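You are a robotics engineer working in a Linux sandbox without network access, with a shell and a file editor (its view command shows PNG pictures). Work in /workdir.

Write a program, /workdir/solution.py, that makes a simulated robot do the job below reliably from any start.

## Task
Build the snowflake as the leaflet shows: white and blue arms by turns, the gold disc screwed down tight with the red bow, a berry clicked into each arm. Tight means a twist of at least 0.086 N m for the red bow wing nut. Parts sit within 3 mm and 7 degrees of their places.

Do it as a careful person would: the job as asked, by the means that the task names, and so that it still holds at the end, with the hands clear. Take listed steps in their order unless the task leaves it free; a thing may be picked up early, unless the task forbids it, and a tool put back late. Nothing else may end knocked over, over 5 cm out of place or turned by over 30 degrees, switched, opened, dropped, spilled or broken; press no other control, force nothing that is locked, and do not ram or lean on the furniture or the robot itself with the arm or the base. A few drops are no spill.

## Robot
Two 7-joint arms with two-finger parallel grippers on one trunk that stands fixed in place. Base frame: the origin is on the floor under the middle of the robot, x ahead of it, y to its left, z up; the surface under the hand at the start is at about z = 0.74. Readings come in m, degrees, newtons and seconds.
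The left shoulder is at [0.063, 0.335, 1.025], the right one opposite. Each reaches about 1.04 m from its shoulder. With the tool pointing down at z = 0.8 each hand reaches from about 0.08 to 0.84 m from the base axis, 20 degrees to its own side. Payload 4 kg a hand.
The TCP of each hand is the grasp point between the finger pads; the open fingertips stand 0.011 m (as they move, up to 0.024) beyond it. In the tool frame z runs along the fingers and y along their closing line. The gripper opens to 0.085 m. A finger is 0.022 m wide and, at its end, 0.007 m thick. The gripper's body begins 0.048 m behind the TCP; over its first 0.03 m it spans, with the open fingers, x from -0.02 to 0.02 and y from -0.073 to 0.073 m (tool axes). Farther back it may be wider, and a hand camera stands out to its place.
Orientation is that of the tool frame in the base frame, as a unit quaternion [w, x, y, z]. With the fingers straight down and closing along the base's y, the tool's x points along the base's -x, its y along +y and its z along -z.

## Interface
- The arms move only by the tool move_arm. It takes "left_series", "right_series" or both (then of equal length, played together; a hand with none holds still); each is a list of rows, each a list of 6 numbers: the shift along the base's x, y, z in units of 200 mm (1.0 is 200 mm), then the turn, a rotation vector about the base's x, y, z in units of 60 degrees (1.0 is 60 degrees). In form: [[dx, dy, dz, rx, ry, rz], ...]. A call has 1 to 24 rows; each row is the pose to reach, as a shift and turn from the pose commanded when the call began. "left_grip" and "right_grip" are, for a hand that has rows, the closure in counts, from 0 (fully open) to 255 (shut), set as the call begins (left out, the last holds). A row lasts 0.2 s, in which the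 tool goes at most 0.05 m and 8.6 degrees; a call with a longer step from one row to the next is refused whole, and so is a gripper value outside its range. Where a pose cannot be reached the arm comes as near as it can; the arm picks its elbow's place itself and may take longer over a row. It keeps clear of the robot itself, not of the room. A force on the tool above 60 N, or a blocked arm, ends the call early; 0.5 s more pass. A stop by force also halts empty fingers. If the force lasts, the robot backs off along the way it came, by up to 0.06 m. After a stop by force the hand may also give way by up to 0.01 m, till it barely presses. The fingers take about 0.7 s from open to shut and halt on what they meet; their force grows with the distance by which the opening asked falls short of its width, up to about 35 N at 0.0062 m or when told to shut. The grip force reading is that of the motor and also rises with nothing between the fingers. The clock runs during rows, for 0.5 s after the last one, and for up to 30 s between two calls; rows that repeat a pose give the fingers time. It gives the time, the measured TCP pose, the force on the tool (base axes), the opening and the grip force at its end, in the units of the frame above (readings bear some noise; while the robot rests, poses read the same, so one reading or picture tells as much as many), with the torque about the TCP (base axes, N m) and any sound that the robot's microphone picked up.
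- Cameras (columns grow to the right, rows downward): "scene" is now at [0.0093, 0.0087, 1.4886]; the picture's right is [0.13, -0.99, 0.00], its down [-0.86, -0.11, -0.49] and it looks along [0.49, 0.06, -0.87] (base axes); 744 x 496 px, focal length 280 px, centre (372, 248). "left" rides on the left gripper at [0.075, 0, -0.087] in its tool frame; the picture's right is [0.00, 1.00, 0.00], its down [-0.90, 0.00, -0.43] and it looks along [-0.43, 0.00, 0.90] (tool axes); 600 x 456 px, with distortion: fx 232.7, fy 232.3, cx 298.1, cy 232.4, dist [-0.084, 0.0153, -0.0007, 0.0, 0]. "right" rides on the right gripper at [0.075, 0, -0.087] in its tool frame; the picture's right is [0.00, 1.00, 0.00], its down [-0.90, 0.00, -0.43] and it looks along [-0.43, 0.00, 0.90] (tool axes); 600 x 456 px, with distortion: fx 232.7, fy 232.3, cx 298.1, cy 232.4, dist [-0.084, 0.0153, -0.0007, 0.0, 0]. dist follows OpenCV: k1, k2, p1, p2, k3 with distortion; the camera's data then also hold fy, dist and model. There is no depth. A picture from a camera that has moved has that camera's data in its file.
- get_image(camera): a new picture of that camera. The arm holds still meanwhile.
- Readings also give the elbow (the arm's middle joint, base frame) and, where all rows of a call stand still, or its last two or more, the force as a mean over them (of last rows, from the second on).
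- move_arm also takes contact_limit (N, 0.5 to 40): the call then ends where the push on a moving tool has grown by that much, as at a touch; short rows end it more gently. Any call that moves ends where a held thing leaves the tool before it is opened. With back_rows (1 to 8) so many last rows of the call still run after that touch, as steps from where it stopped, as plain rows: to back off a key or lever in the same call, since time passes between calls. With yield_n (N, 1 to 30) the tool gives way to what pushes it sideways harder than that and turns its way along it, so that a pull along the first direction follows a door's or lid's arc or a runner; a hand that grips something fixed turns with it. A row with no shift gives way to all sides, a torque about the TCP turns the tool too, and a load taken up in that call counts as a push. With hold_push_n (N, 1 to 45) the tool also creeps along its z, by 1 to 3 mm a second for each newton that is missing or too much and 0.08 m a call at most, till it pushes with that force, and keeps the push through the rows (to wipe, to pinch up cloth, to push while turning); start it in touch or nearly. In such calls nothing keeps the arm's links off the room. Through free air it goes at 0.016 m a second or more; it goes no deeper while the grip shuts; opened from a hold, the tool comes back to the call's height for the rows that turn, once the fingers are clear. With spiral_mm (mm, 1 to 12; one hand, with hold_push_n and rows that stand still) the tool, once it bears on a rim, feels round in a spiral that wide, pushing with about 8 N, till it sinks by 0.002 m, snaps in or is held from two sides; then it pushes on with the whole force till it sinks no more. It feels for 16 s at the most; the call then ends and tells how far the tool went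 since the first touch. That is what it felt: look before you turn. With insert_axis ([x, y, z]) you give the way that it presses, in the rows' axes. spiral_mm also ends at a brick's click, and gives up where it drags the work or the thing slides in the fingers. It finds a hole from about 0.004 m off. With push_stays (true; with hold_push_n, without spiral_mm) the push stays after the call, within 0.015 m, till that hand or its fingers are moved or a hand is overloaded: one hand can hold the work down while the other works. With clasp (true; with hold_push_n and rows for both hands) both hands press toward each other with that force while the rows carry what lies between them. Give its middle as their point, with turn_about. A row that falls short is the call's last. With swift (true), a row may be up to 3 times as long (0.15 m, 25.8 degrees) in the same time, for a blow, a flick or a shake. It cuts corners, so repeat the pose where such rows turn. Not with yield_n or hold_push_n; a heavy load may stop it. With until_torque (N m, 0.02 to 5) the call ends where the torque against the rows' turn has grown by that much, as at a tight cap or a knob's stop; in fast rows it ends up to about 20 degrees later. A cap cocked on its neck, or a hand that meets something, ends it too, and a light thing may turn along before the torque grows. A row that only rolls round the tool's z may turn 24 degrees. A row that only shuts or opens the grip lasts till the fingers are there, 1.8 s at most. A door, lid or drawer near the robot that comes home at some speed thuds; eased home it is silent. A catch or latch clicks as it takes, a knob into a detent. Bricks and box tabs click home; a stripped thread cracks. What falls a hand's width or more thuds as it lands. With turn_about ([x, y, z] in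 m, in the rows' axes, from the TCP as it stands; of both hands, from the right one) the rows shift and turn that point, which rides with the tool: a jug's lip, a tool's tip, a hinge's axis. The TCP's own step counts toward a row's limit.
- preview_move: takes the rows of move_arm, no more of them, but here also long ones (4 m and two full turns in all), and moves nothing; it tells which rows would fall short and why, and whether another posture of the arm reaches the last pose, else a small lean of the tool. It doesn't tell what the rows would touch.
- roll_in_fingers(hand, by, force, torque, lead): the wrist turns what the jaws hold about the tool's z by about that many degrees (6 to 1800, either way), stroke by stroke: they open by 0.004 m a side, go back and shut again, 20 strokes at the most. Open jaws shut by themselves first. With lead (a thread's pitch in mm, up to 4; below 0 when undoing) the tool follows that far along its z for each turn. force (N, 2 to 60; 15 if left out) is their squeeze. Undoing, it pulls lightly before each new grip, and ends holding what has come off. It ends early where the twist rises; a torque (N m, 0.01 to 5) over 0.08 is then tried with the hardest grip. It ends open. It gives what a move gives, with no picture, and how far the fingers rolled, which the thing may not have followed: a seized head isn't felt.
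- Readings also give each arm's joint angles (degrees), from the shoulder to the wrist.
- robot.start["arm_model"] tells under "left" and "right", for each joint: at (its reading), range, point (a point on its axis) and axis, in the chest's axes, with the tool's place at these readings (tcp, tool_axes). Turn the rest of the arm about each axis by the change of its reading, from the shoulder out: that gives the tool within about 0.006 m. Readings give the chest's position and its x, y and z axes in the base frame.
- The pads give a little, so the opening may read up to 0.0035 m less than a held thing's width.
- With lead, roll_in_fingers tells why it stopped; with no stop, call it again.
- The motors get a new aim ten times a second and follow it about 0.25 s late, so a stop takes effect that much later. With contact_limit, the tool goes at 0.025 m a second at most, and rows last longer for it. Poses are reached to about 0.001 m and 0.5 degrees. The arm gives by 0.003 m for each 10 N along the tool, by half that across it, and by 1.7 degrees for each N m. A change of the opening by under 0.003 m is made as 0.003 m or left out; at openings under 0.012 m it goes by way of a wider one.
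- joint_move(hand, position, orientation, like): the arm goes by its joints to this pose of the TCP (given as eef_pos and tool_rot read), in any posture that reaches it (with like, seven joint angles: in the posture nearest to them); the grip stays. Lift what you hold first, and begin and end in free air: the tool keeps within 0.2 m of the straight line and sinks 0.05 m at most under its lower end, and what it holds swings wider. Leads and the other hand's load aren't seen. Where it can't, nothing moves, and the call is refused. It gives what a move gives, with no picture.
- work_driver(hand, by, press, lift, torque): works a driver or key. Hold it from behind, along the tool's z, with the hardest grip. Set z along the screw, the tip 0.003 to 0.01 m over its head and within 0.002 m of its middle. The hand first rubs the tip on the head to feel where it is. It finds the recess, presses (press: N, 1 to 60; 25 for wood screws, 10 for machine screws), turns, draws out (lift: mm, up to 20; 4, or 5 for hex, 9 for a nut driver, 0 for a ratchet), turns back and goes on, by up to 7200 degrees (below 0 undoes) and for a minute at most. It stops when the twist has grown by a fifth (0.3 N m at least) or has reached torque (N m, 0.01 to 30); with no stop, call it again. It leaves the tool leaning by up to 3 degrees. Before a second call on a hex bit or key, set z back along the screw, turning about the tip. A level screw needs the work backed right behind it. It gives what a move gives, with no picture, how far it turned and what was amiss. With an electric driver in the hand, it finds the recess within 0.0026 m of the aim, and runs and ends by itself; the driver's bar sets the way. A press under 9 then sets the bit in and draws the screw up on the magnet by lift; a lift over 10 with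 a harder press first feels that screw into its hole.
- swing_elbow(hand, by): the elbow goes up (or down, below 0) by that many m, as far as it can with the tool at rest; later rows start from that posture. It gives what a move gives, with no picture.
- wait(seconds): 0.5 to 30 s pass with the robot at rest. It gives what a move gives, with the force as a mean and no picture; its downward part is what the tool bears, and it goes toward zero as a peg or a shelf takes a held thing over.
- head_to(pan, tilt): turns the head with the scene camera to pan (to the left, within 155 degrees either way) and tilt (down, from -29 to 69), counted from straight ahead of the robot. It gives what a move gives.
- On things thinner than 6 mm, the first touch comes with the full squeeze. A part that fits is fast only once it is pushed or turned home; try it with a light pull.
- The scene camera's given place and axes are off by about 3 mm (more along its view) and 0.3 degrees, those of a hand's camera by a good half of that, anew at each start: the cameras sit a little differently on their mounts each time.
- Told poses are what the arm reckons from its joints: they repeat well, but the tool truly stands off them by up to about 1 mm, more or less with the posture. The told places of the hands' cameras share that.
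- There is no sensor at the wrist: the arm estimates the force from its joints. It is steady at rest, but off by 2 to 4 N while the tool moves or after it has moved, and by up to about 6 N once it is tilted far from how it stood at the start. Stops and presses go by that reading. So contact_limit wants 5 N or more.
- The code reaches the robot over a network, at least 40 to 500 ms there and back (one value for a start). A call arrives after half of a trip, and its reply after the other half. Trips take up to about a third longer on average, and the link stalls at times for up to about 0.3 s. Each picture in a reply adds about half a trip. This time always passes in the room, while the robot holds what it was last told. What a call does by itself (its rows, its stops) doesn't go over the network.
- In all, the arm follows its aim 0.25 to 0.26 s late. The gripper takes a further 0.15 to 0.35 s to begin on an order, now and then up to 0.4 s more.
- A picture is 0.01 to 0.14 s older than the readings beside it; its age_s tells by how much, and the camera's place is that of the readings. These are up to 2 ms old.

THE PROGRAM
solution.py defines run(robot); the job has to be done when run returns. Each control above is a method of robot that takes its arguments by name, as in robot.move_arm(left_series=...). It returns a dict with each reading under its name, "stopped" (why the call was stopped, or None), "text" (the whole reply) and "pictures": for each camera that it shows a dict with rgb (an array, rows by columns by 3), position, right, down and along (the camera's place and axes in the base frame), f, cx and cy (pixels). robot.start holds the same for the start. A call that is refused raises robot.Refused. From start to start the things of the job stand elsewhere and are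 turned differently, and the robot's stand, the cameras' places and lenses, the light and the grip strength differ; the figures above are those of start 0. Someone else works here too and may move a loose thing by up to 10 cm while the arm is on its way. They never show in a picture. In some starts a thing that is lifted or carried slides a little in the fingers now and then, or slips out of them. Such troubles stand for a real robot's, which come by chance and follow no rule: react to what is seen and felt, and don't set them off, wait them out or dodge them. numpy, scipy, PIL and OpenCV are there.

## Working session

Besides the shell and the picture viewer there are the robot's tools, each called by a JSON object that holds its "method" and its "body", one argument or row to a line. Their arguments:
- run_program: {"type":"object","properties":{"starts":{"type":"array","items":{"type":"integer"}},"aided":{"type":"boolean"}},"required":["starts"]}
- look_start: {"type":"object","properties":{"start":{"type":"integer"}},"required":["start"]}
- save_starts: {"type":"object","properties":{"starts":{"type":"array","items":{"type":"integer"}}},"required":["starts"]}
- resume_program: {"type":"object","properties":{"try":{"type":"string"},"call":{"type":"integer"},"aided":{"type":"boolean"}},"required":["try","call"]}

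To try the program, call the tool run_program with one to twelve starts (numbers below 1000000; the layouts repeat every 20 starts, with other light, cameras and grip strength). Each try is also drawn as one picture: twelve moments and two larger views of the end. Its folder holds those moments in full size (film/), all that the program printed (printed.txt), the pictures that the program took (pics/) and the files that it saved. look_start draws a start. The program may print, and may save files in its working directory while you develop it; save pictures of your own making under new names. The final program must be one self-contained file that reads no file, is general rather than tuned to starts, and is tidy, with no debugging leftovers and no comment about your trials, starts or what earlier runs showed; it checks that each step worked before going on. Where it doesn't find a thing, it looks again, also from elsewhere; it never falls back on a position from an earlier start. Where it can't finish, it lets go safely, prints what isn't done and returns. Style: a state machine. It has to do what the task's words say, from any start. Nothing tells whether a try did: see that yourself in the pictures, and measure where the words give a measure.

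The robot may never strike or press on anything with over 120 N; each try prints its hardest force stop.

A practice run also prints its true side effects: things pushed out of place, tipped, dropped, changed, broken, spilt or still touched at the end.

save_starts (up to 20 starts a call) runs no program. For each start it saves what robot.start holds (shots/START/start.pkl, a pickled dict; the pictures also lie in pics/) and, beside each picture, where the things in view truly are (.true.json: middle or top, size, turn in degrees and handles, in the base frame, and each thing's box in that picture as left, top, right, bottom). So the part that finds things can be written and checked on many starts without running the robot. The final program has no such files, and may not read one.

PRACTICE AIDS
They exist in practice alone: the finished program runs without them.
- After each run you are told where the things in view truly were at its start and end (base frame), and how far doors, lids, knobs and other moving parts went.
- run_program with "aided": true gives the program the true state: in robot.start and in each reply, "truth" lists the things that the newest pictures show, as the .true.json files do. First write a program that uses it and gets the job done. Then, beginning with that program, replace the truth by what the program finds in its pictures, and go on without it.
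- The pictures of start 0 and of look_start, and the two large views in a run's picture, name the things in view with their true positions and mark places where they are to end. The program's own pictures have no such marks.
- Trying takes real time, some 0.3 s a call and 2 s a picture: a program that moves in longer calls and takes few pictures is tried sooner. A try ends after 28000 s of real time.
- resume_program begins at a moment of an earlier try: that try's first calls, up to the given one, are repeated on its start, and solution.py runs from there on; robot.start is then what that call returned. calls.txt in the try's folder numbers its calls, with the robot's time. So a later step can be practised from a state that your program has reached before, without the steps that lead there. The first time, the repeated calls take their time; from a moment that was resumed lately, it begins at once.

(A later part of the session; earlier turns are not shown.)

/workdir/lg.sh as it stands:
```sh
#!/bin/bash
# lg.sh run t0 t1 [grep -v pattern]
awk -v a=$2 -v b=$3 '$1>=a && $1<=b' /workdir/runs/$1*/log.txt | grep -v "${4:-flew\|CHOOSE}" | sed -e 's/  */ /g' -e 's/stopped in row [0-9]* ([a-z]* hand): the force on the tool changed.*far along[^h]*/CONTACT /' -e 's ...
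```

View /workdir/o.png

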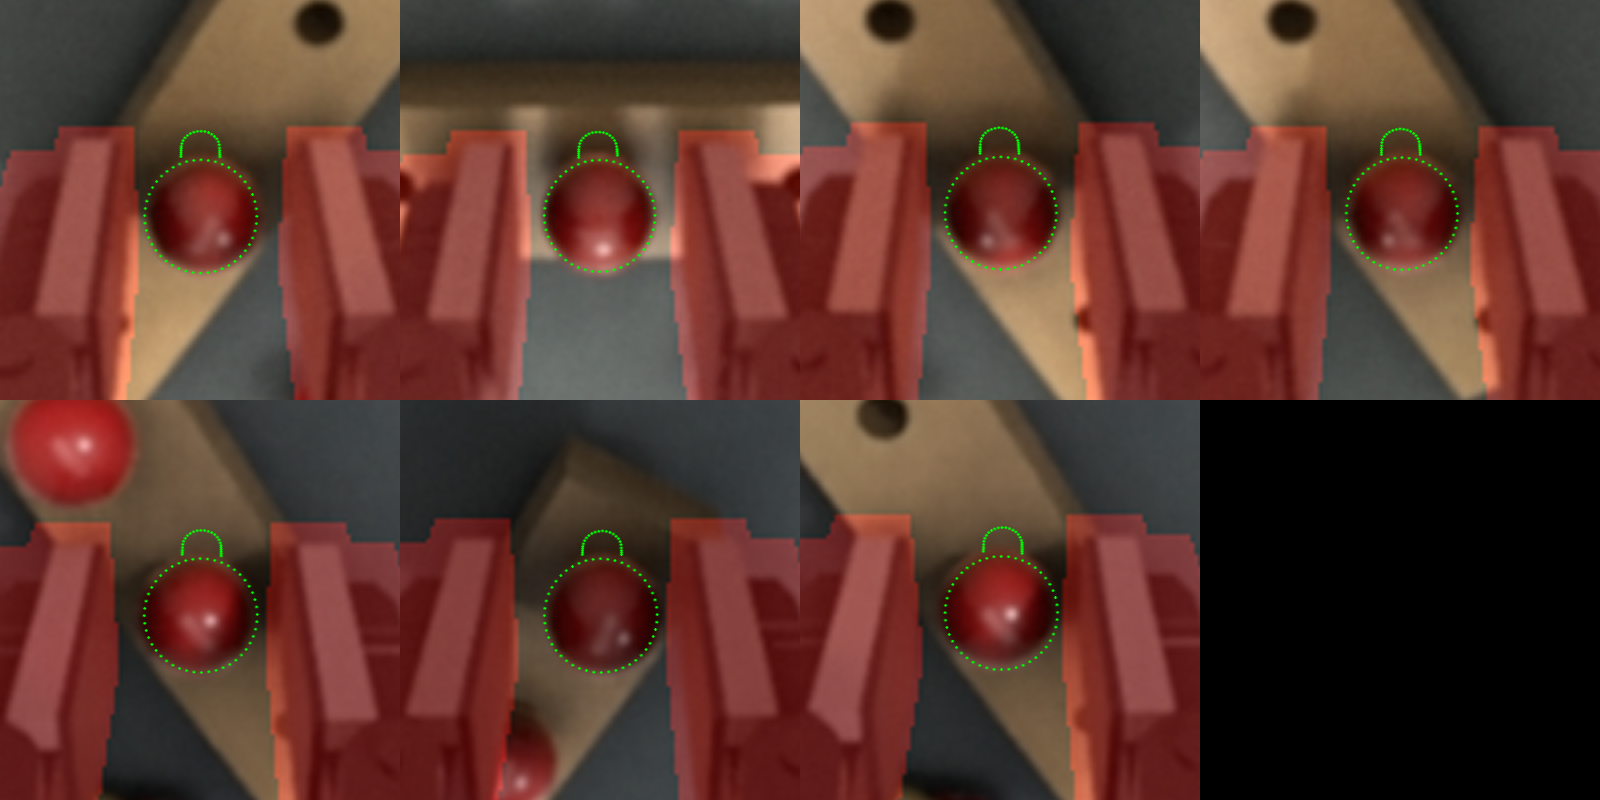

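```bash
cd /workdir && W=260 ./lg.sh 028_start72 1105 1165 "CHOOSE"; echo; W=260 ./lg.sh 028_start72 1545 1605 "CHOOSE"
```

```text
1106.5 sink 25.6 of 27.4 [0.8 1.3 7. ] None heard: snap
1109.4 grip 24.0 -> 23.8 0.1
1111.0 look 160 call 669 left [446.9 67.4 826.7] ypr[-29.8 19.3 -179.1] gap 0.0238
1111.0 saw ber[570, 140, 757]t90 ber[447, 73, 757]t73 ber[452, 111, 757]t74 missing []
1111.0 plan berry [452.3 110.9 756.5] ypr[121.7 74.4 0.3] d0.18 left cost 4.0 g0.0 key ('berry', 2) tool [445.4 122.1 772.8] ypr[-58.5 -55. 180. ] place [387.4 -29.2 774.5] ypr[20. 0. 0.]
1111.0 APPROACH call 669 cpu 118
1111.0 cannot follow left [39. 49. 9. 77. -7. 74. 1.] [445.4 122.1 822.8] ypr[-58.5 -55. 180. ] left hand would fall short: row 18, 19, 20, 21, 22, 23, 24 (row 18: joint 6, 7 at its end (1 is at the shoulder); short by 0.002 m and 25.0 degrees; a
1111.0 cannot follow left [39. 49. 9. 77. -7. 74. 1.] [445.4 122.1 822.8] ypr[-58.5 -55. 180. ] left hand would fall short: row 16, 17, 18, 19, 20, 21, 22, 23, 24 (row 16: joint 6, 7 at its end (1 is at the shoulder); short by 0.0 m and 6.0 degre
1111.0 cannot follow left [39. 49. 9. 77. -7. 74. 1.] [445.4 122.1 822.8] ypr[-58.5 -55. 180. ] left hand would fall short: row 18, 19, 20, 21, 22, 23, 24 (row 18: joint 6, 7 at its end (1 is at the shoulder); short by 0.002 m and 25.0 degrees; a
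1111.0 cannot follow left [39. 49. 9. 77. -7. 74. 1.] [445.4 122.1 822.8] ypr[-58.5 -55. 180. ] left hand would fall short: row 16, 17, 18, 19, 20, 21, 22, 23, 24 (row 16: joint 6, 7 at its end (1 is at the shoulder); short by 0.0 m and 6.0 degre
1111.0 flew left [447.1 65.8 826.6] ypr[-29.7 19.3 -179.1] [39. 49. 9. 77. -7. 74. 1.]
1119.3 flew left [359.8 450.7 1000. ] ypr[-0.1 -0.3 -180. ] [2. 5. 27. 111. -3. 64. 26.]
1121.6 repose left [-17. 5. 5. 110. -0. 65. 23.]
1121.6 cannot follow left [-17. 5. 5. 110. -0. 65. 23.] [445.4 122.1 822.8] ypr[-58.5 -55. 180. ] left hand would fall short: row 19, 20, 21, 22, 23, 24 (row 19: joint 6, 7 at its end (1 is at the shoulder); short by 0.02 m and 20.0 degrees; anothe
1121.6 cannot follow left [-17. 5. 5. 110. -0. 65. 23.] [445.4 122.1 822.8] ypr[-58.5 -55. 180. ] left hand would fall short: row 17, 18, 19, 20, 21, 22, 23, 24 (row 17: joint 6, 7 at its end (1 is at the shoulder); short by 0.012 m and 8.0 degrees
1121.6 cannot follow left [-17. 5. 5. 110. -0. 65. 23.] [445.4 122.1 822.8] ypr[-58.5 -55. 180. ] left hand would fall short: row 19, 20, 21, 22, 23, 24 (row 19: joint 6, 7 at its end (1 is at the shoulder); short by 0.02 m and 20.0 degrees; anothe
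1121.6 cannot follow left [-17. 5. 5. 110. -0. 65. 23.] [445.4 122.1 822.8] ypr[-58.5 -55. 180. ] left hand would fall short: row 17, 18, 19, 20, 21, 22, 23, 24 (row 17: joint 6, 7 at its end (1 is at the shoulder); short by 0.012 m and 8.0 degrees
1121.6 flew left [359.9 449.5 999.7] ypr[-0.1 0.3 180. ] [-17. 5. 5. 110. -0. 65. 23.]
1121.6 ** approach: the left hand has no way to go
1121.6 RECOVER call 680 cpu 118
1124.3 look 161 call 682 left [359.2 451.3 999.8] ypr[-0.1 0.3 179.9] gap 0.0842
1124.3 saw ber[570, 140, 757]t90 ber[452, 111, 757]t74 ber[447, 73, 757]t73 ber[338, 74, 757]t90 missing []
1124.3 plan berry [452.3 110.9 756.5] ypr[121.7 74.4 0.3] d0.18 left cost 6.0 g0.0 key ('berry', 2) tool [445.4 122.1 772.8] ypr[-58.5 -55. 180. ] place [387.4 -29.2 774.5] ypr[20. 0. 0.]
1124.3 APPROACH call 682 cpu 120
1124.3 cannot follow left [-17. 5. 5. 110. -0. 65. 23.] [445.4 122.1 822.8] ypr[-58.5 -55. 180. ] left hand would fall short: row 19, 20, 21, 22, 23, 24 (row 19: joint 6, 7 at its end (1 is at the shoulder); short by 0.02 m and 20.0 degrees; anothe
1124.3 cannot follow left [-17. 5. 5. 110. -0. 65. 23.] [445.4 122.1 822.8] ypr[-58.5 -55. 180. ] left hand would fall short: row 17, 18, 19, 20, 21, 22, 23, 24 (row 17: joint 6, 7 at its end (1 is at the shoulder); short by 0.012 m and 8.0 degrees
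1124.3 cannot follow left [-17. 5. 5. 110. -0. 65. 23.] [445.4 122.1 822.8] ypr[-58.5 -55. 180. ] left hand would fall short: row 19, 20, 21, 22, 23, 24 (row 19: joint 6, 7 at its end (1 is at the shoulder); short by 0.02 m and 20.0 degrees; anothe
1124.3 cannot follow left [-17. 5. 5. 110. -0. 65. 23.] [445.4 122.1 822.8] ypr[-58.5 -55. 180. ] left hand would fall short: row 17, 18, 19, 20, 21, 22, 23, 24 (row 17: joint 6, 7 at its end (1 is at the shoulder); short by 0.012 m and 8.0 degrees
1124.3 flew left [359.9 449.5 999.7] ypr[-0.1 0.3 180. ] [-17. 5. 5. 110. -0. 65. 23.]
1129.0 repose left [-17. 5. 5. 110. -0. 65. 23.]
1129.0 cannot follow left [-17. 5. 5. 110. -0. 65. 23.] [445.4 122.1 822.8] ypr[-58.5 -55. 180. ] left hand would fall short: row 19, 20, 21, 22, 23, 24 (row 19: joint 6, 7 at its end (1 is at the shoulder); short by 0.02 m and 20.0 degrees; anothe
1129.0 cannot follow left [-17. 5. 5. 110. -0. 65. 23.] [445.4 122.1 822.8] ypr[-58.5 -55. 180. ] left hand would fall short: row 17, 18, 19, 20, 21, 22, 23, 24 (row 17: joint 6, 7 at its end (1 is at the shoulder); short by 0.012 m and 8.0 degrees
1129.0 cannot follow left [-17. 5. 5. 110. -0. 65. 23.] [445.4 122.1 822.8] ypr[-58.5 -55. 180. ] left hand would fall short: row 19, 20, 21, 22, 23, 24 (row 19: joint 6, 7 at its end (1 is at the shoulder); short by 0.02 m and 20.0 degrees; anothe
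1129.0 cannot follow left [-17. 5. 5. 110. -0. 65. 23.] [445.4 122.1 822.8] ypr[-58.5 -55. 180. ] left hand would fall short: row 17, 18, 19, 20, 21, 22, 23, 24 (row 17: joint 6, 7 at its end (1 is at the shoulder); short by 0.012 m and 8.0 degrees
1129.0 flew left [359.9 449.6 999.7] ypr[-0.1 0.3 180. ] [-17. 5. 5. 110. -0. 65. 23.]
1129.0 ** approach: the left hand has no way to go
1129.0 RECOVER call 691 cpu 120
1131.7 look 162 call 693 left [359.2 451.3 999.8] ypr[-0.1 0.3 179.9] gap 0.0842
1131.7 saw ber[570, 140, 757]t90 ber[452, 111, 757]t74 ber[447, 73, 757]t73 ber[338, 74, 757]t90 missing []
1131.7 plan berry [452.3 110.9 756.5] ypr[121.7 74.4 0.3] d0.18 left cost 6.0 g0.0 key ('berry', 2) tool [445.4 122.1 772.8] ypr[-58.5 -55. 180. ] place [387.4 -29.2 774.5] ypr[20. 0. 0.]
1131.7 APPROACH call 693 cpu 121
1131.7 cannot follow left [-17. 5. 5. 110. -0. 65. 23.] [445.4 122.1 822.8] ypr[-58.5 -55. 180. ] left hand would fall short: row 19, 20, 21, 22, 23, 24 (row 19: joint 6, 7 at its end (1 is at the shoulder); short by 0.02 m and 20.0 degrees; anothe
1131.7 cannot follow left [-17. 5. 5. 110. -0. 65. 23.] [445.4 122.1 822.8] ypr[-58.5 -55. 180. ] left hand would fall short: row 17, 18, 19, 20, 21, 22, 23, 24 (row 17: joint 6, 7 at its end (1 is at the shoulder); short by 0.012 m and 8.0 degrees
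1131.7 cannot follow left [-17. 5. 5. 110. -0. 65. 23.] [445.4 122.1 822.8] ypr[-58.5 -55. 180. ] left hand would fall short: row 19, 20, 21, 22, 23, 24 (row 19: joint 6, 7 at its end (1 is at the shoulder); short by 0.02 m and 20.0 degrees; anothe
1131.7 cannot follow left [-17. 5. 5. 110. -0. 65. 23.] [445.4 122.1 822.8] ypr[-58.5 -55. 180. ] left hand would fall short: row 17, 18, 19, 20, 21, 22, 23, 24 (row 17: joint 6, 7 at its end (1 is at the shoulder); short by 0.012 m and 8.0 degrees
1131.7 flew left [359.9 449.5 999.7] ypr[-0.1 0.3 180. ] [-17. 5. 5. 110. -0. 65. 23.]
1136.4 repose left [-17. 5. 5. 110. -0. 65. 23.]
1136.4 cannot follow left [-17. 5. 5. 110. -0. 65. 23.] [445.4 122.1 822.8] ypr[-58.5 -55. 180. ] left hand would fall short: row 19, 20, 21, 22, 23, 24 (row 19: joint 6, 7 at its end (1 is at the shoulder); short by 0.02 m and 20.0 degrees; anothe
1136.4 cannot follow left [-17. 5. 5. 110. -0. 65. 23.] [445.4 122.1 822.8] ypr[-58.5 -55. 180. ] left hand would fall short: row 17, 18, 19, 20, 21, 22, 23, 24 (row 17: joint 6, 7 at its end (1 is at the shoulder); short by 0.012 m and 8.0 degrees
1136.4 cannot follow left [-17. 5. 5. 110. -0. 65. 23.] [445.4 122.1 822.8] ypr[-58.5 -55. 180. ] left hand would fall short: row 19, 20, 21, 22, 23, 24 (row 19: joint 6, 7 at its end (1 is at the shoulder); short by 0.02 m and 20.0 degrees; anothe
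1136.4 cannot follow left [-17. 5. 5. 110. -0. 65. 23.] [445.4 122.1 822.8] ypr[-58.5 -55. 180. ] left hand would fall short: row 17, 18, 19, 20, 21, 22, 23, 24 (row 17: joint 6, 7 at its end (1 is at the shoulder); short by 0.012 m and 8.0 degrees
1136.4 flew left [359.9 449.5 999.7] ypr[-0.1 0.3 180. ] [-17. 5. 5. 110. -0. 65. 23.]
1136.4 ** approach: the left hand has no way to go
1136.4 RECOVER call 702 cpu 121
1139.2 look 163 call 704 left [359.2 451.3 999.8] ypr[-0.1 0.3 179.9] gap 0.0842
1139.2 saw ber[570, 140, 757]t90 ber[452, 111, 757]t74 ber[447, 73, 757]t73 ber[338, 74, 757]t90 missing []
1139.2 plan berry [452.3 110.9 756.5] ypr[121.7 74.4 0.3] d0.18 left cost 5.5 g0.0 key ('berry', 2) tool [445.4 122.1 772.8] ypr[-58.5 -55. 180. ] place [387.4 -29.2 774.5] ypr[20. 0. 0.]
1139.2 APPROACH call 704 cpu 123
1139.2 cannot follow left [-17. 5. 5. 110. -0. 65. 23.] [445.4 122.1 822.8] ypr[-58.5 -55. 180. ] left hand would fall short: row 19, 20, 21, 22, 23, 24 (row 19: joint 6, 7 at its end (1 is at the shoulder); short by 0.02 m and 20.0 degrees; anothe
1139.2 cannot follow left [-17. 5. 5. 110. -0. 65. 23.] [445.4 122.1 822.8] ypr[-58.5 -55. 180. ] left hand would fall short: row 17, 18, 19, 20, 21, 22, 23, 24 (row 17: joint 6, 7 at its end (1 is at the shoulder); short by 0.012 m and 8.0 degrees
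1139.2 cannot follow left [-17. 5. 5. 110. -0. 65. 23.] [445.4 122.1 822.8] ypr[-58.5 -55. 180. ] left hand would fall short: row 19, 20, 21, 22, 23, 24 (row 19: joint 6, 7 at its end (1 is at the shoulder); short by 0.02 m and 20.0 degrees; anothe
1139.2 cannot follow left [-17. 5. 5. 110. -0. 65. 23.] [445.4 122.1 822.8] ypr[-58.5 -55. 180. ] left hand would fall short: row 17, 18, 19, 20, 21, 22, 23, 24 (row 17: joint 6, 7 at its end (1 is at the shoulder); short by 0.012 m and 8.0 degrees
1139.2 flew left [359.9 449.6 999.7] ypr[-0.1 0.3 180. ] [-17. 5. 5. 110. -0. 65. 23.]
1143.9 repose left [-17. 5. 5. 110. -0. 65. 23.]
1143.9 cannot follow left [-17. 5. 5. 110. -0. 65. 23.] [445.4 122.1 822.8] ypr[-58.5 -55. 180. ] left hand would fall short: row 19, 20, 21, 22, 23, 24 (row 19: joint 6, 7 at its end (1 is at the shoulder); short by 0.02 m and 20.0 degrees; anothe
1143.9 cannot follow left [-17. 5. 5. 110. -0. 65. 23.] [445.4 122.1 822.8] ypr[-58.5 -55. 180. ] left hand would fall short: row 17, 18, 19, 20, 21, 22, 23, 24 (row 17: joint 6, 7 at its end (1 is at the shoulder); short by 0.012 m and 8.0 degrees
1143.9 cannot follow left [-17. 5. 5. 110. -0. 65. 23.] [445.4 122.1 822.8] ypr[-58.5 -55. 180. ] left hand would fall short: row 19, 20, 21, 22, 23, 24 (row 19: joint 6, 7 at its end (1 is at the shoulder); short by 0.02 m and 20.0 degrees; anothe
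1143.9 cannot follow left [-17. 5. 5. 110. -0. 65. 23.] [445.4 122.1 822.8] ypr[-58.5 -55. 180. ] left hand would fall short: row 17, 18, 19, 20, 21, 22, 23, 24 (row 17: joint 6, 7 at its end (1 is at the shoulder); short by 0.012 m and 8.0 degrees
1143.9 flew left [359.9 449.6 999.7] ypr[-0.1 0.3 180. ] [-17. 5. 5. 110. -0. 65. 23.]
1143.9 ** approach: the left hand has no way to go
1143.9 RECOVER call 713 cpu 123
1146.5 look 164 call 715 left [359.2 451.3 999.8] ypr[-0.1 0.3 179.9] gap 0.0842
1146.5 saw ber[570, 140, 757]t90 ber[452, 111, 757]t74 ber[447, 73, 757]t73 ber[338, 74, 757]t90 missing []
1146.5 plan berry [337.6 74.2 756.6] ypr[-153.7 89.6 159. ] d0.23 right cost 2.6 g0.5 key None tool [339.6 76.5 776.6] ypr[47.3 0. 180. ] place [338.3 135.6 757.1] ypr[-30. 71. 0.]
1146.5 APPROACH call 715 cpu 126
1156.1 flew right [339.5 77.7 826.7] ypr[46.9 -0. -179.9] [38. 43. -29. 93. 25. 50. -29.]
1156.1 look 165 call 718 right [338.9 77.5 826.7] ypr[46.9 0.1 -180. ] gap 0.0238
1156.1 saw ber[453, 111, 757]t73 ber[446, 74, 757]t72 ber[337, 75, 757]t90 missing []
1161.3 flew right [340. 77.9 827.1] ypr[-7.8 0.2 180. ] [47. 40. -14. 94. 12. 48. -73.]
1161.3 look 166 call 721 right [339.3 78.2 826.7] ypr[-7.8 0.2 179.9] gap 0.0238
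1161.3 revised berry [337.1 74.2 755.8] ypr[43.1 88.7 -3.2] t89 m 1.00 [1. 1.]
1161.3 plan berry [337.1 74.2 755.8] ypr[43.1 88.7 -3.2] d0.17 right cost 1.1 g0.5 key None tool [339.2 76.4 775.8] ypr[46.3 0. 180. ] place [338.3 135.6 757.1] ypr[-30. 71. 0.]
1161.3 PICK call 721 cpu 128

1545.1 flew right [395.4 154.1 823.1] ypr[90.2 -54.5 -179.9] [-1. 68. -58. 113. -3. -9. 76.]
1545.1 look 228 call 958 right [395.2 153.8 822.4] ypr[90.3 -54.5 180. ] gap 0.0238
1545.1 saw ber[395, 169, 757]t73 missing []
1545.1 swing
1555.2 flew right [395.4 154.1 822.9] ypr[22.1 -27.9 -130.6] [23. 51. -16. 114. 68. -36. -68.]
1555.2 look 229 call 962 right [394.9 153.8 822.3] ypr[22.3 -27.9 -130.7] gap 0.0238
1555.2 revised berry [395. 168.6 756.4] ypr[-89.5 72.6 -0.1] t73 m 1.00 [1. 0.98]
1555.2 plan berry [395. 168.6 756.4] ypr[-89.5 72.6 -0.1] d0.18 right cost 3.6 g0.0 key ('berry', 5) tool [395.1 155.3 772.8] ypr[90.6 -55. 180. ] place [468.8 -169.5 774.5] ypr[100. 0. 0.]
1555.2 PICK call 962 cpu 158
1559.6 flew right [395.8 155.1 800.3] ypr[90.9 -54.8 179.8] [30. 53. -6. 113. 67. -44. -14.]
1562.1 sink 27.2 of 28.0 [0.9 1.3 2.6] None heard: snap
1562.1 look 230 call 966 right [395.4 155.1 772.6] ypr[90.8 -54.7 179.9] gap 0.0238
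1564.1 grip 12.0 -> 15.6 19.1
1564.1 look 231 call 968 right [395.4 155. 772.7] ypr[90.8 -54.7 179.9] gap 0.0156
1564.1 held [-6.1 -0.2 20.3] ypr[-178.5 -18.1 178.8] m 0.73 [0.78 0.7 ]
1566.3 look 232 call 970 right [395.6 154.9 822.1] ypr[90.9 -54.7 179.9] gap 0.0156
1566.3 held [-5. -0.1 20.1] ypr[-177.7 -18.3 178. ] m 0.87 [1. 0.77]
1566.3 PLACE call 970 cpu 158
1575.5 ** place: the right hand fell short: its pose was not reached
1575.5 RECOVER call 973 cpu 158
1578.8 look 233 call 976 right [304.6 -37.7 842.7] ypr[-4.3 -9.2 172.4] gap 0.0156
1578.8 held [-5. -0.1 20.1] ypr[-177.7 -18.3 178. ] m 0.90 [0.83 0.95]
1578.8 saw missing ['berry']
1578.8 PLACE call 976 cpu 159
1578.8 swing
1582.0 cannot follow right [100. 96. 124. 116. 106. -113. -165.] [475. -178.7 816. ] ypr[-58.2 18.3 178.7] right hand would fall short: row 8, 9, 10, 11, 12 (row 8: joint 6, 7 at its end (1 is at the shoulder); short by 0.027 m and 8.0 degrees; another post
1582.0 cannot follow right [100. 96. 124. 116. 106. -113. -165.] [475. -178.7 816. ] ypr[-58.2 18.3 178.7] right hand would fall short: row 2, 3, 4, 10, 11, 12, 13, 14, 15 (row 2: the arm would meet the robot's body; short by 0.004 m and 1.0 degrees; anothe
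1582.0 swing
1583.9 cannot follow right [100. 96. 124. 116. 106. -113. -165.] [475. -178.7 816. ] ypr[-58.2 18.3 178.7] right hand would fall short: row 8, 9, 10, 11, 12 (row 8: joint 6, 7 at its end (1 is at the shoulder); short by 0.027 m and 8.0 degrees; another post
1583.9 cannot follow right [100. 96. 124. 116. 106. -113. -165.] [475. -178.7 816. ] ypr[-58.2 18.3 178.7] right hand would fall short: row 2, 3, 4, 10, 11, 12, 13, 14, 15 (row 2: the arm would meet the robot's body; short by 0.004 m and 1.0 degrees; anothe
1583.9 flew right [305. -37.8 842.7] ypr[-4.4 -9.1 172.5] [100. 96. 124. 116. 106. -113. -165.]
1583.9 swing
1590.6 flew right [360.5 -450.4 999.6] ypr[-0.1 0.2 179.9] [43. 41. 109. 111. 141. -86. -105.]
1590.6 repose right [43. 41. 109. 111. 141. -86. -105.]
1590.6 cannot follow right [43. 41. 109. 111. 141. -86. -105.] [475. -178.7 816. ] ypr[-58.2 18.3 178.7] right hand would fall short: row 10, 11, 12, 13 (row 10: joint 6, 7 at its end (1 is at the shoulder); short by 0.003 m and 1.0 degrees; another postu
1590.6 cannot follow right [43. 41. 109. 111. 141. -86. -105.] [475. -178.7 816. ] ypr[-58.2 18.3 178.7] right hand would fall short: row 13, 14, 15, 16, 17 (row 13: joint 6, 7 at its end (1 is at the shoulder); short by 0.019 m and 3.0 degrees; another p
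1590.6 swing
1594.7 cannot follow right [35. 8. 64. 111. 172. -66. -148.] [475. -178.7 816. ] ypr[-58.2 18.3 178.7] right hand would fall short: row 10, 11, 12, 13 (row 10: joint 6, 7 at its end (1 is at the shoulder); short by 0.003 m and 1.0 degrees; another postu
1594.7 cannot follow right [35. 8. 64. 111. 172. -66. -148.] [475. -178.7 816. ] ypr[-58.2 18.3 178.7] right hand would fall short: row 13, 14, 15, 16, 17 (row 13: joint 6, 7 at its end (1 is at the shoulder); short by 0.019 m and 3.0 degrees; another p
1594.7 flew right [360.6 -450.2 999.7] ypr[-0.1 0.2 179.9] [35. 8. 64. 111. 172. -66. -148.]
1594.7 ** place: the right hand has no way to go
1594.7 RECOVER call 991 cpu 160
1596.8 look 234 call 993 right [360. -449.9 999.1] ypr[-0.1 0.2 179.8] gap 0.0156
1596.8 held [-5. -0.1 20.1] ypr[-177.7 -18.3 178. ] m 0.94 [0.86 1. ]
1596.8 saw missing ['berry']
1596.8 PLACE call 993 cpu 161
1596.8 cannot follow right [35. 8. 64. 111. 172. -66. -148.] [475. -178.7 816. ] ypr[-58.2 18.3 178.7] right hand would fall short: row 11, 12, 13 (row 11: joint 6, 7 at its end (1 is at the shoulder); short by 0.04 m and 7.0 degrees; another posture of
1596.8 cannot follow right [35. 8. 64. 111. 172. -66. -148.] [475. -178.7 816. ] ypr[-58.2 18.3 178.7] right hand would fall short: row 13, 14, 15, 16, 17 (row 13: joint 6, 7 at its end (1 is at the shoulder); short by 0.018 m and 3.0 degrees; another p
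1596.8 cannot follow right [35. 8. 64. 111. 172. -66. -148.] [475. -178.7 816. ] ypr[-58.2 18.3 178.7] right hand would fall short: row 11, 12, 13 (row 11: joint 6, 7 at its end (1 is at the shoulder); short by 0.04 m and 7.0 degrees; another posture of
1596.8 cannot follow right [35. 8. 64. 111. 172. -66. -148.] [475. -178.7 816. ] ypr[-58.2 18.3 178.7] right hand would fall short: row 13, 14, 15, 16, 17 (row 13: joint 6, 7 at its end (1 is at the shoulder); short by 0.018 m and 3.0 degrees; another p
1596.8 flew right [360.5 -450.2 999.6] ypr[-0.1 0.2 179.9] [35. 8. 64. 111. 172. -66. -148.]
1596.8 repose right [35. 8. 64. 111. 172. -66. -148.]
1596.8 cannot follow right [35. 8. 64. 111. 172. -66. -148.] [475. -178.7 816. ] ypr[-58.2 18.3 178.7] right hand would fall short: row 11, 12, 13 (row 11: joint 6, 7 at its end (1 is at the shoulder); short by 0.04 m and 7.0 degrees; another posture of
1596.8 cannot follow right [35. 8. 64. 111. 172. -66. -148.] [475. -178.7 816. ] ypr[-58.2 18.3 178.7] right hand would fall short: row 13, 14, 15, 16, 17 (row 13: joint 6, 7 at its end (1 is at the shoulder); short by 0.018 m and 3.0 degrees; another p
1596.8 cannot follow right [35. 8. 64. 111. 172. -66. -148.] [475. -178.7 816. ] ypr[-58.2 18.3 178.7] right hand would fall short: row 11, 12, 13 (row 11: joint 6, 7 at its end (1 is at the shoulder); short by 0.04 m and 7.0 degrees; another posture of
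1596.8 cannot follow right [35. 8. 64. 111. 172. -66. -148.] [475. -178.7 816. ] ypr[-58.2 18.3 178.7] right hand would fall short: row 13, 14, 15, 16, 17 (row 13: joint 6, 7 at its end (1 is at the shoulder); short by 0.018 m and 3.0 degrees; another p
1596.8 flew right [360.5 -450.2 999.6] ypr[-0.1 0.2 179.9] [35. 8. 64. 111. 172. -66. -148.]
1596.8 ** place: the right hand has no way to go
1596.8 RECOVER call 1002 cpu 161
1603.5 look 235 call 1004 right [360. -449.9 999.1] ypr[-0.1 0.2 179.8] gap 0.0156
1603.5 held [-5. -0.1 20.1] ypr[-177.7 -18.3 178. ] m 0.94 [0.92 0.95]
1603.5 saw missing ['berry']
1603.5 PLACE call 1004 cpu 163
1603.5 cannot follow right [35. 8. 64. 111. 172. -66. -148.] [548.4 -321.7 798.5] ypr[-87.2 -52.6 175.9] right hand would fall short: row 12, 13, 14, 15, 16, 17, 18, 19 (row 12: joint 7 at its end (1 is at the shoulder); short by 0.015 m and 6.0 degrees; 
1603.5 cannot follow right [35. 8. 64. 111. 172. -66. -148.] [548.4 -321.7 798.5] ypr[-87.2 -52.6 175.9] right hand would fall short: row 14, 15, 16, 17, 18, 19, 20, 21, 22, 23, 24 (row 14: joint 6, 7 at its end (1 is at the shoulder); short by 0.017 m an
1603.5 cannot follow right [35. 8. 64. 111. 172. -66. -148.] [548.4 -321.7 798.5] ypr[-87.2 -52.6 175.9] right hand would fall short: row 6, 7, 8, 9, 10, 11, 12, 13, 14, 15, 19 (row 6: joint 6, 7 at its end (1 is at the shoulder); short by 0.002 m and 3.0
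1603.5 cannot follow right [35. 8. 64. 111. 172. -66. -148.] [548.4 -321.7 798.5] ypr[-87.2 -52.6 175.9] right hand would fall short: row 12, 13, 14, 15, 16, 17, 18, 19 (row 12: joint 7 at its end (1 is at the shoulder); short by 0.015 m and 6.0 degrees; 
1603.5 cannot follow right [35. 8. 64. 111. 172. -66. -148.] [548.4 -321.7 798.5] ypr[-87.2 -52.6 175.9] right hand would fall short: row 14, 15, 16, 17, 18, 19, 20, 21, 22, 23, 24 (row 14: joint 6, 7 at its end (1 is at the shoulder); short by 0.017 m an
1603.5 cannot follow right [35. 8. 64. 111. 172. -66. -148.] [548.4 -321.7 798.5] ypr[-87.2 -52.6 175.9] right hand would fall short: row 6, 7, 8, 9, 10, 11, 12, 13, 14, 15, 19 (row 6: joint 6, 7 at its end (1 is at the shoulder); short by 0.002 m and 3.0
1603.5 flew right [360.5 -450.2 999.6] ypr[-0.1 0.2 179.9] [35. 8. 64. 111. 172. -66. -148.]
1603.5 repose right [35. 8. 64. 111. 172. -66. -148.]
1603.5 cannot follow right [35. 8. 64. 111. 172. -66. -148.] [548.4 -321.7 798.5] ypr[-87.2 -52.6 175.9] right hand would fall short: row 12, 13, 14, 15, 16, 17, 18, 19 (row 12: joint 7 at its end (1 is at the shoulder); short by 0.015 m and 6.0 degrees; 
1603.5 cannot follow right [35. 8. 64. 111. 172. -66. -148.] [548.4 -321.7 798.5] ypr[-87.2 -52.6 175.9] right hand would fall short: row 14, 15, 16, 17, 18, 19, 20, 21, 22, 23, 24 (row 14: joint 6, 7 at its end (1 is at the shoulder); short by 0.017 m an
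1603.5 cannot follow right [35. 8. 64. 111. 172. -66. -148.] [548.4 -321.7 798.5] ypr[-87.2 -52.6 175.9] right hand would fall short: row 6, 7, 8, 9, 10, 11, 12, 13, 14, 15, 19 (row 6: joint 6, 7 at its end (1 is at the shoulder); short by 0.002 m and 3.0
1603.5 cannot follow right [35. 8. 64. 111. 172. -66. -148.] [548.4 -321.7 798.5] ypr[-87.2 -52.6 175.9] right hand would fall short: row 12, 13, 14, 15, 16, 17, 18, 19 (row 12: joint 7 at its end (1 is at the shoulder); short by 0.015 m and 6.0 degrees; 
1603.5 cannot follow right [35. 8. 64. 111. 172. -66. -148.] [548.4 -321.7 798.5] ypr[-87.2 -52.6 175.9] right hand would fall short: row 14, 15, 16, 17, 18, 19, 20, 21, 22, 23, 24 (row 14: joint 6, 7 at its end (1 is at the shoulder); short by 0.017 m an
1603.5 cannot follow right [35. 8. 64. 111. 172. -66. -148.] [548.4 -321.7 798.5] ypr[-87.2 -52.6 175.9] right hand would fall short: row 6, 7, 8, 9, 10, 11, 12, 13, 14, 15, 19 (row 6: joint 6, 7 at its end (1 is at the shoulder); short by 0.002 m and 3.0
1603.5 flew right [360.5 -450.2 999.6] ypr[-0.1 0.2 179.9] [35. 8. 64. 111. 172. -66. -148.]
1603.5 ** place: the right hand has no way to go
1603.5 RECOVER call 1017 cpu 164
```

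```bash
cd /workdir && cat src/e_hand.py src/h_pilot.py
```

```text
# ---------------------------------------------------------------- the robot

GIVE = 1.2 * MM         # by how much an arm may stay behind its aim for each newton


class Setback(Exception):
    """A step did not work out; the job looks again and retries."""


class Linkage:
    """An arm's kinematics, to choose postures that keep clear of limits and singularities."""
    UPPER_ARM, FOREARM, WRIST = 0.4207, 0.3143, 0.3095

    def __init__(self, model, chest):
        self.limits = np.radians(model["range"])
        self.shoulder = np.array(model["point"][1]) + chest
        rotation, self.signs = np.eye(3), []
        for axis, angle in zip(unit(model["axis"]), model["at"]):
            self.signs.append(np.sign(np.sum(rotation @ axis)))
            rotation = rotation @ spin(-angle * axis)[:3, :3]
        self.stretched = rotation @ np.array(model["tool_axes"]).T      # the tool's axes with all joints at 0

    def posture(self, pose):
        """The joints that reach a pose with the elbow up; None if it is out of reach."""
        wrist = pose[:3, 3] - self.WRIST * pose[:3, 2]
        reach = wrist - self.shoulder
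        cosine = (reach @ reach - self.UPPER_ARM ** 2 - self.FOREARM ** 2) / (2 * self.UPPER_ARM * self.FOREARM)
        if abs(cosine) > 1 or wrist[0] < 0.2:
            return None
        bend, swing = np.arccos(cosine), np.arctan2(reach[1], reach[0])
        lift = (np.arctan2(np.hypot(*reach[:2]), reach[2])
                - np.arctan2(self.FOREARM * np.sin(bend), self.UPPER_ARM + self.FOREARM * cosine))
        forearm = turn("z", np.degrees(swing)) @ turn("y", np.degrees(lift + bend))
        m = forearm[:3, :3].T @ pose[:3, :3] @ self.stretched.T
        twist, nod = np.arctan2(m[1, 2], m[0, 2]), np.arccos(np.clip(m[2, 2], -1, 1))
        return np.array([swing, lift, 0.0, bend, twist, nod, np.arctan2(m[2, 1], -m[2, 0])]) * self.signs

    def strain(self, q):
        """How awkward a posture is: about 0 for an easy one, infinite for one that is not to be used."""
        if q is None:
            return np.inf
        rooms = np.degrees(np.minimum(q - self.limits[:, 0], self.limits[:, 1] - q))
        rooms[3] *= 3
        elbow, wrist = np.degrees(q[3]), abs(np.degrees(q[5]))
        if rooms.min() < 6 or elbow < 20:
            return np.inf
        return (max(0, 35 - rooms.min()) / 12 + max(0, 45 - elbow) / 12 + max(0, 30 - wrist) / 8
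                + max(0, abs(q[4]) - 1.6) ** 2)


def blend(a, b, share, extra_yaw=0.0):
    """A pose on the way from a to b: it swings about the vertical, by extra_yaw more, and tilts."""
    x, y, z, w = Rotation.from_matrix(b[:3, :3] @ a[:3, :3].T).as_quat(canonical=True)
    yaw = np.degrees(2 * np.arctan2(z, w))
    tilt = turn_between(a, turn("z", -yaw) @ b)
    pose = turn("z", (yaw + extra_yaw) * share) @ spin(tilt * share) @ a
    return placed(pose, a[:3, 3] + (b - a)[:3, 3] * share)


def line(a, b, step=0.04, extra_yaw=0.0):
    """The poses of the rows that lead from a to b."""
    swing = 8 * np.linalg.norm(turn_between(a, blend(a, b, 1 / 8, extra_yaw)))
    count = max(1, int(np.ceil(np.linalg.norm((b - a)[:3, 3]) / step)), int(np.ceil(swing / 7.8)))
    return [blend(a, b, (i + 1) / count, extra_yaw) for i in range(count)]


class Hand:
    """One arm with its gripper and camera. aim is the pose that it was last told to hold."""

    def __init__(self, robot, name, readings):
        self.robot, self.name, self.readings = robot, name, readings
        self.side = 1 if name == "left" else -1
        self.linkage = Linkage(readings["arm_model"][name], np.array(readings["chest position"]))
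        self.aim = self.pose
        self.mount = inverse(self.pose) @ View(readings["pictures"][name]).pose
        self.mount_error = np.zeros(3)
        self.load = None
        self.heard = ""

    def reading(self, key):
        return np.array(self.readings[f"{self.name}_{key}"], float)

    @property
    def pose(self):
        pose = shift(*self.reading("eef_pos"))
        pose[:3, :3] = Rotation.from_quat(np.roll(self.reading("tool_rot"), -1)).as_matrix()
        return pose

    @property
    def gap(self):
        return float(self.reading("finger_gap"))

    @property
    def joints(self):
        return np.radians(self.reading("joint angles"))

    @property
    def parking(self):
        return placed(pointing_down(180), [0.36, 0.45 * self.side, 1.0])

    def strain(self, pose):
        """How awkward a pose is for this arm; it stays away from where the other one is parked."""
        if min(pose[1, 3] * self.side, apply(pose, [0, 0, -Linkage.WRIST])[1] * self.side) < -0.27:
            return np.inf
        return self.linkage.strain(self.linkage.posture(pose))

    def path_strain(self, poses):
        """How awkward the arm gets on its way through these poses; its last joint must not wind up."""
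        postures = [self.linkage.posture(pose) for pose in poses]
        rolls = np.unwrap([self.joints[6]] + [q[6] for q in postures if q is not None])
        wound_up = abs(rolls[-1]) > np.pi
        return np.inf if wound_up else 0.3 * min(max(map(self.linkage.strain, postures)), 12.0)

    def easy_yaw(self, position):
        """The yaw of a hand pointing down at which its last joint is in the middle of its range."""
        return 180 + heading(np.asarray(position)[:2] - self.linkage.shoulder[:2])

    def call(self, control, **arguments):
        reply = getattr(self.robot, control)(**arguments)
        self.readings.update(reply)
        self.heard += " ".join(row for row in reply["text"].split("\n") if row.startswith("heard"))
        return reply

    def look(self):
        picture = dict(self.call("get_image", camera=self.name)["pictures"][self.name])
        picture["position"] = picture["position"] - self.pose[:3, :3] @ self.mount_error
        return View(picture, shift(*-self.mount_error) @ self.mount, self.gap)

    def series(self, poses):
        rows, swing = [], np.zeros(3)
        for pose in poses:
            short = turn_between(self.aim, pose)
            swing = min(short, short - 360 * unit(short), key=lambda way: np.linalg.norm(way - swing))
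            rows.append([*(pose - self.aim)[:3, 3] / 0.2, *swing / 60])
        return {f"{self.name}_series": rows}

    def can_follow(self, poses):
        few = [poses[i] for i in np.unique(np.linspace(0, len(poses) - 1, 24).round().astype(int))]
        return f"{self.name} hand would fall short" not in self.robot.preview_move(**self.series(few))

    def follow(self, poses, gap=None, **options):
        """Runs through the poses, one to a row. Returns why it was stopped, or None."""
        grip = {} if gap is None else {f"{self.name}_grip": int(np.clip(round(256 - gap / 0.0851 * 255), 0, 255))}
        while poses:
            count = 1
            while count < min(24, len(poses)) and np.linalg.norm(turn_between(self.aim, poses[count])) < 165:
                count += 1
            batch, poses = poses[:count], poses[count:]
            stopped = self.call("move_arm", **self.series(batch), **grip, **options)["stopped"]
            self.aim, grip = self.pose if stopped else batch[-1], {}
            if stopped:
                return stopped
        return None

    def travel(self, poses, gap=None):
        """Runs through poses in free air."""
        stopped = self.follow(poses, gap)
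        if stopped or not close_to(self.pose, self.aim, 15 * MM, 5):
            raise Setback(f"the {self.name} hand fell short: {stopped or 'its pose was not reached'}")

    def move(self, pose, step=0.015, gap=None):
        self.travel(line(self.aim, pose, step), gap)

    def rise(self, height, gap=None):
        self.move(shift(z=height) @ self.aim, gap=gap)

    def sink(self, depth, force, step=4 * MM):
        """Goes down till it has gone that deep or meets that force. Returns how far it has gone.

        The force is only an estimate, so a touch counts once a second try gets no farther.
        """
        start, goal, before = self.pose[2, 3], shift(z=-depth) @ self.aim, np.inf
        while before - self.pose[2, 3] > 2 * MM:
            before = self.pose[2, 3]
            if not self.follow(line(self.aim, goal, step), contact_limit=force):
                break
        return start - self.pose[2, 3]

    def ease_off(self):
        """Takes the aim back to where the hand is, so that it presses no more."""
        if not close_to(self.pose, self.aim, 1.5 * MM, 2):
            self.follow(line(self.aim, self.pose, 0.015))

    def push(self, depth, force, step=2.5 * MM):
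        """Pushes down step by step to that depth or force, and eases off. A snap ends it; tells if there was one.

        Under load the arm also yields to a side, which would jam a peg, so each step takes that out.
        """
        start, rest = self.pose, self.reading("force")[2]
        self.heard = ""
        for _ in range(int((depth + force * GIVE) / step)):
            x, y, gone = (start - self.pose)[:3, 3]
            if "snap" in self.heard or gone > depth or self.reading("force")[2] - rest > force:
                break
            if self.follow([shift(x, y, -step) @ self.aim]):
                break
        self.ease_off()
        return "snap" in self.heard

    def roll(self, angle, centre, lead=0.0):
        """Turns about the vertical through centre, along a right-hand thread. Returns why it was stopped, or None."""
        upright = np.linalg.norm(self.aim[:2, 2]) < 0.005 and apart(centre, self.aim[:3, 3]) < 0.3 * MM
        count = int(np.ceil(abs(angle) / (20 if upright else 8))) or 1
        return self.follow([flat(*centre + UP * lead * a / 360, a) @ shift(*-centre) @ self.aim
                            for a in np.arange(1, count + 1) * angle / count])

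    def grip(self, gap):
        self.follow([self.aim], gap)
        return self.gap

    def settle(self, pose, within=0.6 * MM):
        """Moves to a pose nearby and takes out what the joints' friction leaves of the way."""
        for _ in range(3):
            if close_to(self.pose, pose, within, 0.8):
                return
            swing = spin(turn_between(self.pose, pose))
            self.move(placed(swing @ self.aim, (self.aim + pose - self.pose)[:3, 3]))
            if not close_to(self.aim, self.pose, 1 * MM, 1.0):
                self.aim = self.pose

    def raise_elbow(self, sag):
        """Turns of the hand let the elbow sag to a side; this brings it up if it is out by more than sag."""
        if abs(np.sin(self.joints[1]) * np.sin(self.joints[2])) > np.sin(np.radians(sag)):
            self.call("swing_elbow", hand=self.name, by=0.3)

    def repose(self, pose):
        """Goes to a pose in free air by the joints, into the posture with the elbow up."""
        x, y, z, w = Rotation.from_matrix(pose[:3, :3]).as_quat()
        try:
            reply = self.call("joint_move", hand=self.name, position=pose[:3, 3].tolist(), orientation=[w, x, y, z],
                              like=np.degrees(self.linkage.posture(pose)).tolist())
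        except self.robot.Refused:
            return
        self.aim = self.pose if reply["stopped"] else pose


# ---------------------------------------------------------------- moving through the air

class Pilot:
    """Takes one hand at a time from place to place, over all that is on the table."""
    MARGIN = 8 * MM
    FLOOR = TABLE_Z + 45 * MM       # higher than any loose part, known or not

    def __init__(self, hands):
        self.hands, self.bench = hands, None

    def go(self, hand, goal, gap=None):
        for other in self.hands:
            if other is not hand:
                self.park(other)
        if not self.fly(hand, goal, gap):
            self.park(hand)
            hand.repose(hand.parking)
            if not self.fly(hand, goal, gap):
                raise Setback(f"the {hand.name} hand has no way to go")

    def park(self, hand):
        if close_to(hand.aim, hand.parking, 0.01, 2) or self.fly(hand, hand.parking, None if hand.load else 0.085):
            return
        hand.follow(line(hand.aim, placed(hand.aim, [min(hand.aim[0, 3], 0.4), hand.aim[1, 3], 0.98])))
        hand.repose(hand.parking)

    def fly(self, hand, goal, gap):
        """Takes the best route that the arm can follow. Returns whether there was one."""
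        routes = self.routes(hand, goal, gap)
        for sag in (45, 10):
            hand.raise_elbow(sag)
            for rows in routes:
                if hand.can_follow(rows):
                    hand.travel(rows, gap)
                    return True
        return False

    def routes(self, hand, goal, gap):
        """Rows that lead up, across at the lowest safe height, and down; the best routes first.

        On a detour the hand goes across upright, and nearer to the robot.
        """
        cloud = hand_cloud(hand.gap, hand.gap if gap is None else gap)
        if hand.load:
            cloud = np.vstack([cloud, apply(hand.load.pose, CLOUDS[hand.load.thing.kind])])
        relief = self.bench.relief(self.MARGIN) if self.bench else Relief(hand.parking[2, 3] - 40 * MM)
        np.maximum(relief.heights, self.FLOOR, out=relief.heights)
        routes = []
        for detour, extra_yaw in product((False, True), (0, -360, 360)):
            def across(start, end, step):
                near, far = (placed(pointing_down(yaw_of(pose)), pose[:3, 3] - [0.08, 0, 0]) if detour else pose
                             for pose in (start, end))
                return line(start, near, step) + line(near, far, step, extra_yaw) + line(far, end, step)

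            strain = hand.path_strain(across(hand.aim, goal, 0.08))
            if np.isfinite(strain):
                level = self.MARGIN + max(pose[2, 3] - relief.room(apply(pose, cloud))
                                          for pose in across(hand.aim, goal, 0.02))
                start, end = (shift(z=max(0.0, level - pose[2, 3])) @ pose for pose in (hand.aim, goal))
                rows = line(hand.aim, start, 0.03) + across(start, end, 0.04) + line(end, goal, 0.025)
                routes.append((strain + 0.02 * len(rows) + 10 * level + 0.4 * detour, rows))
        return [rows for _, rows in sorted(routes, key=lambda route: route[0])]
```

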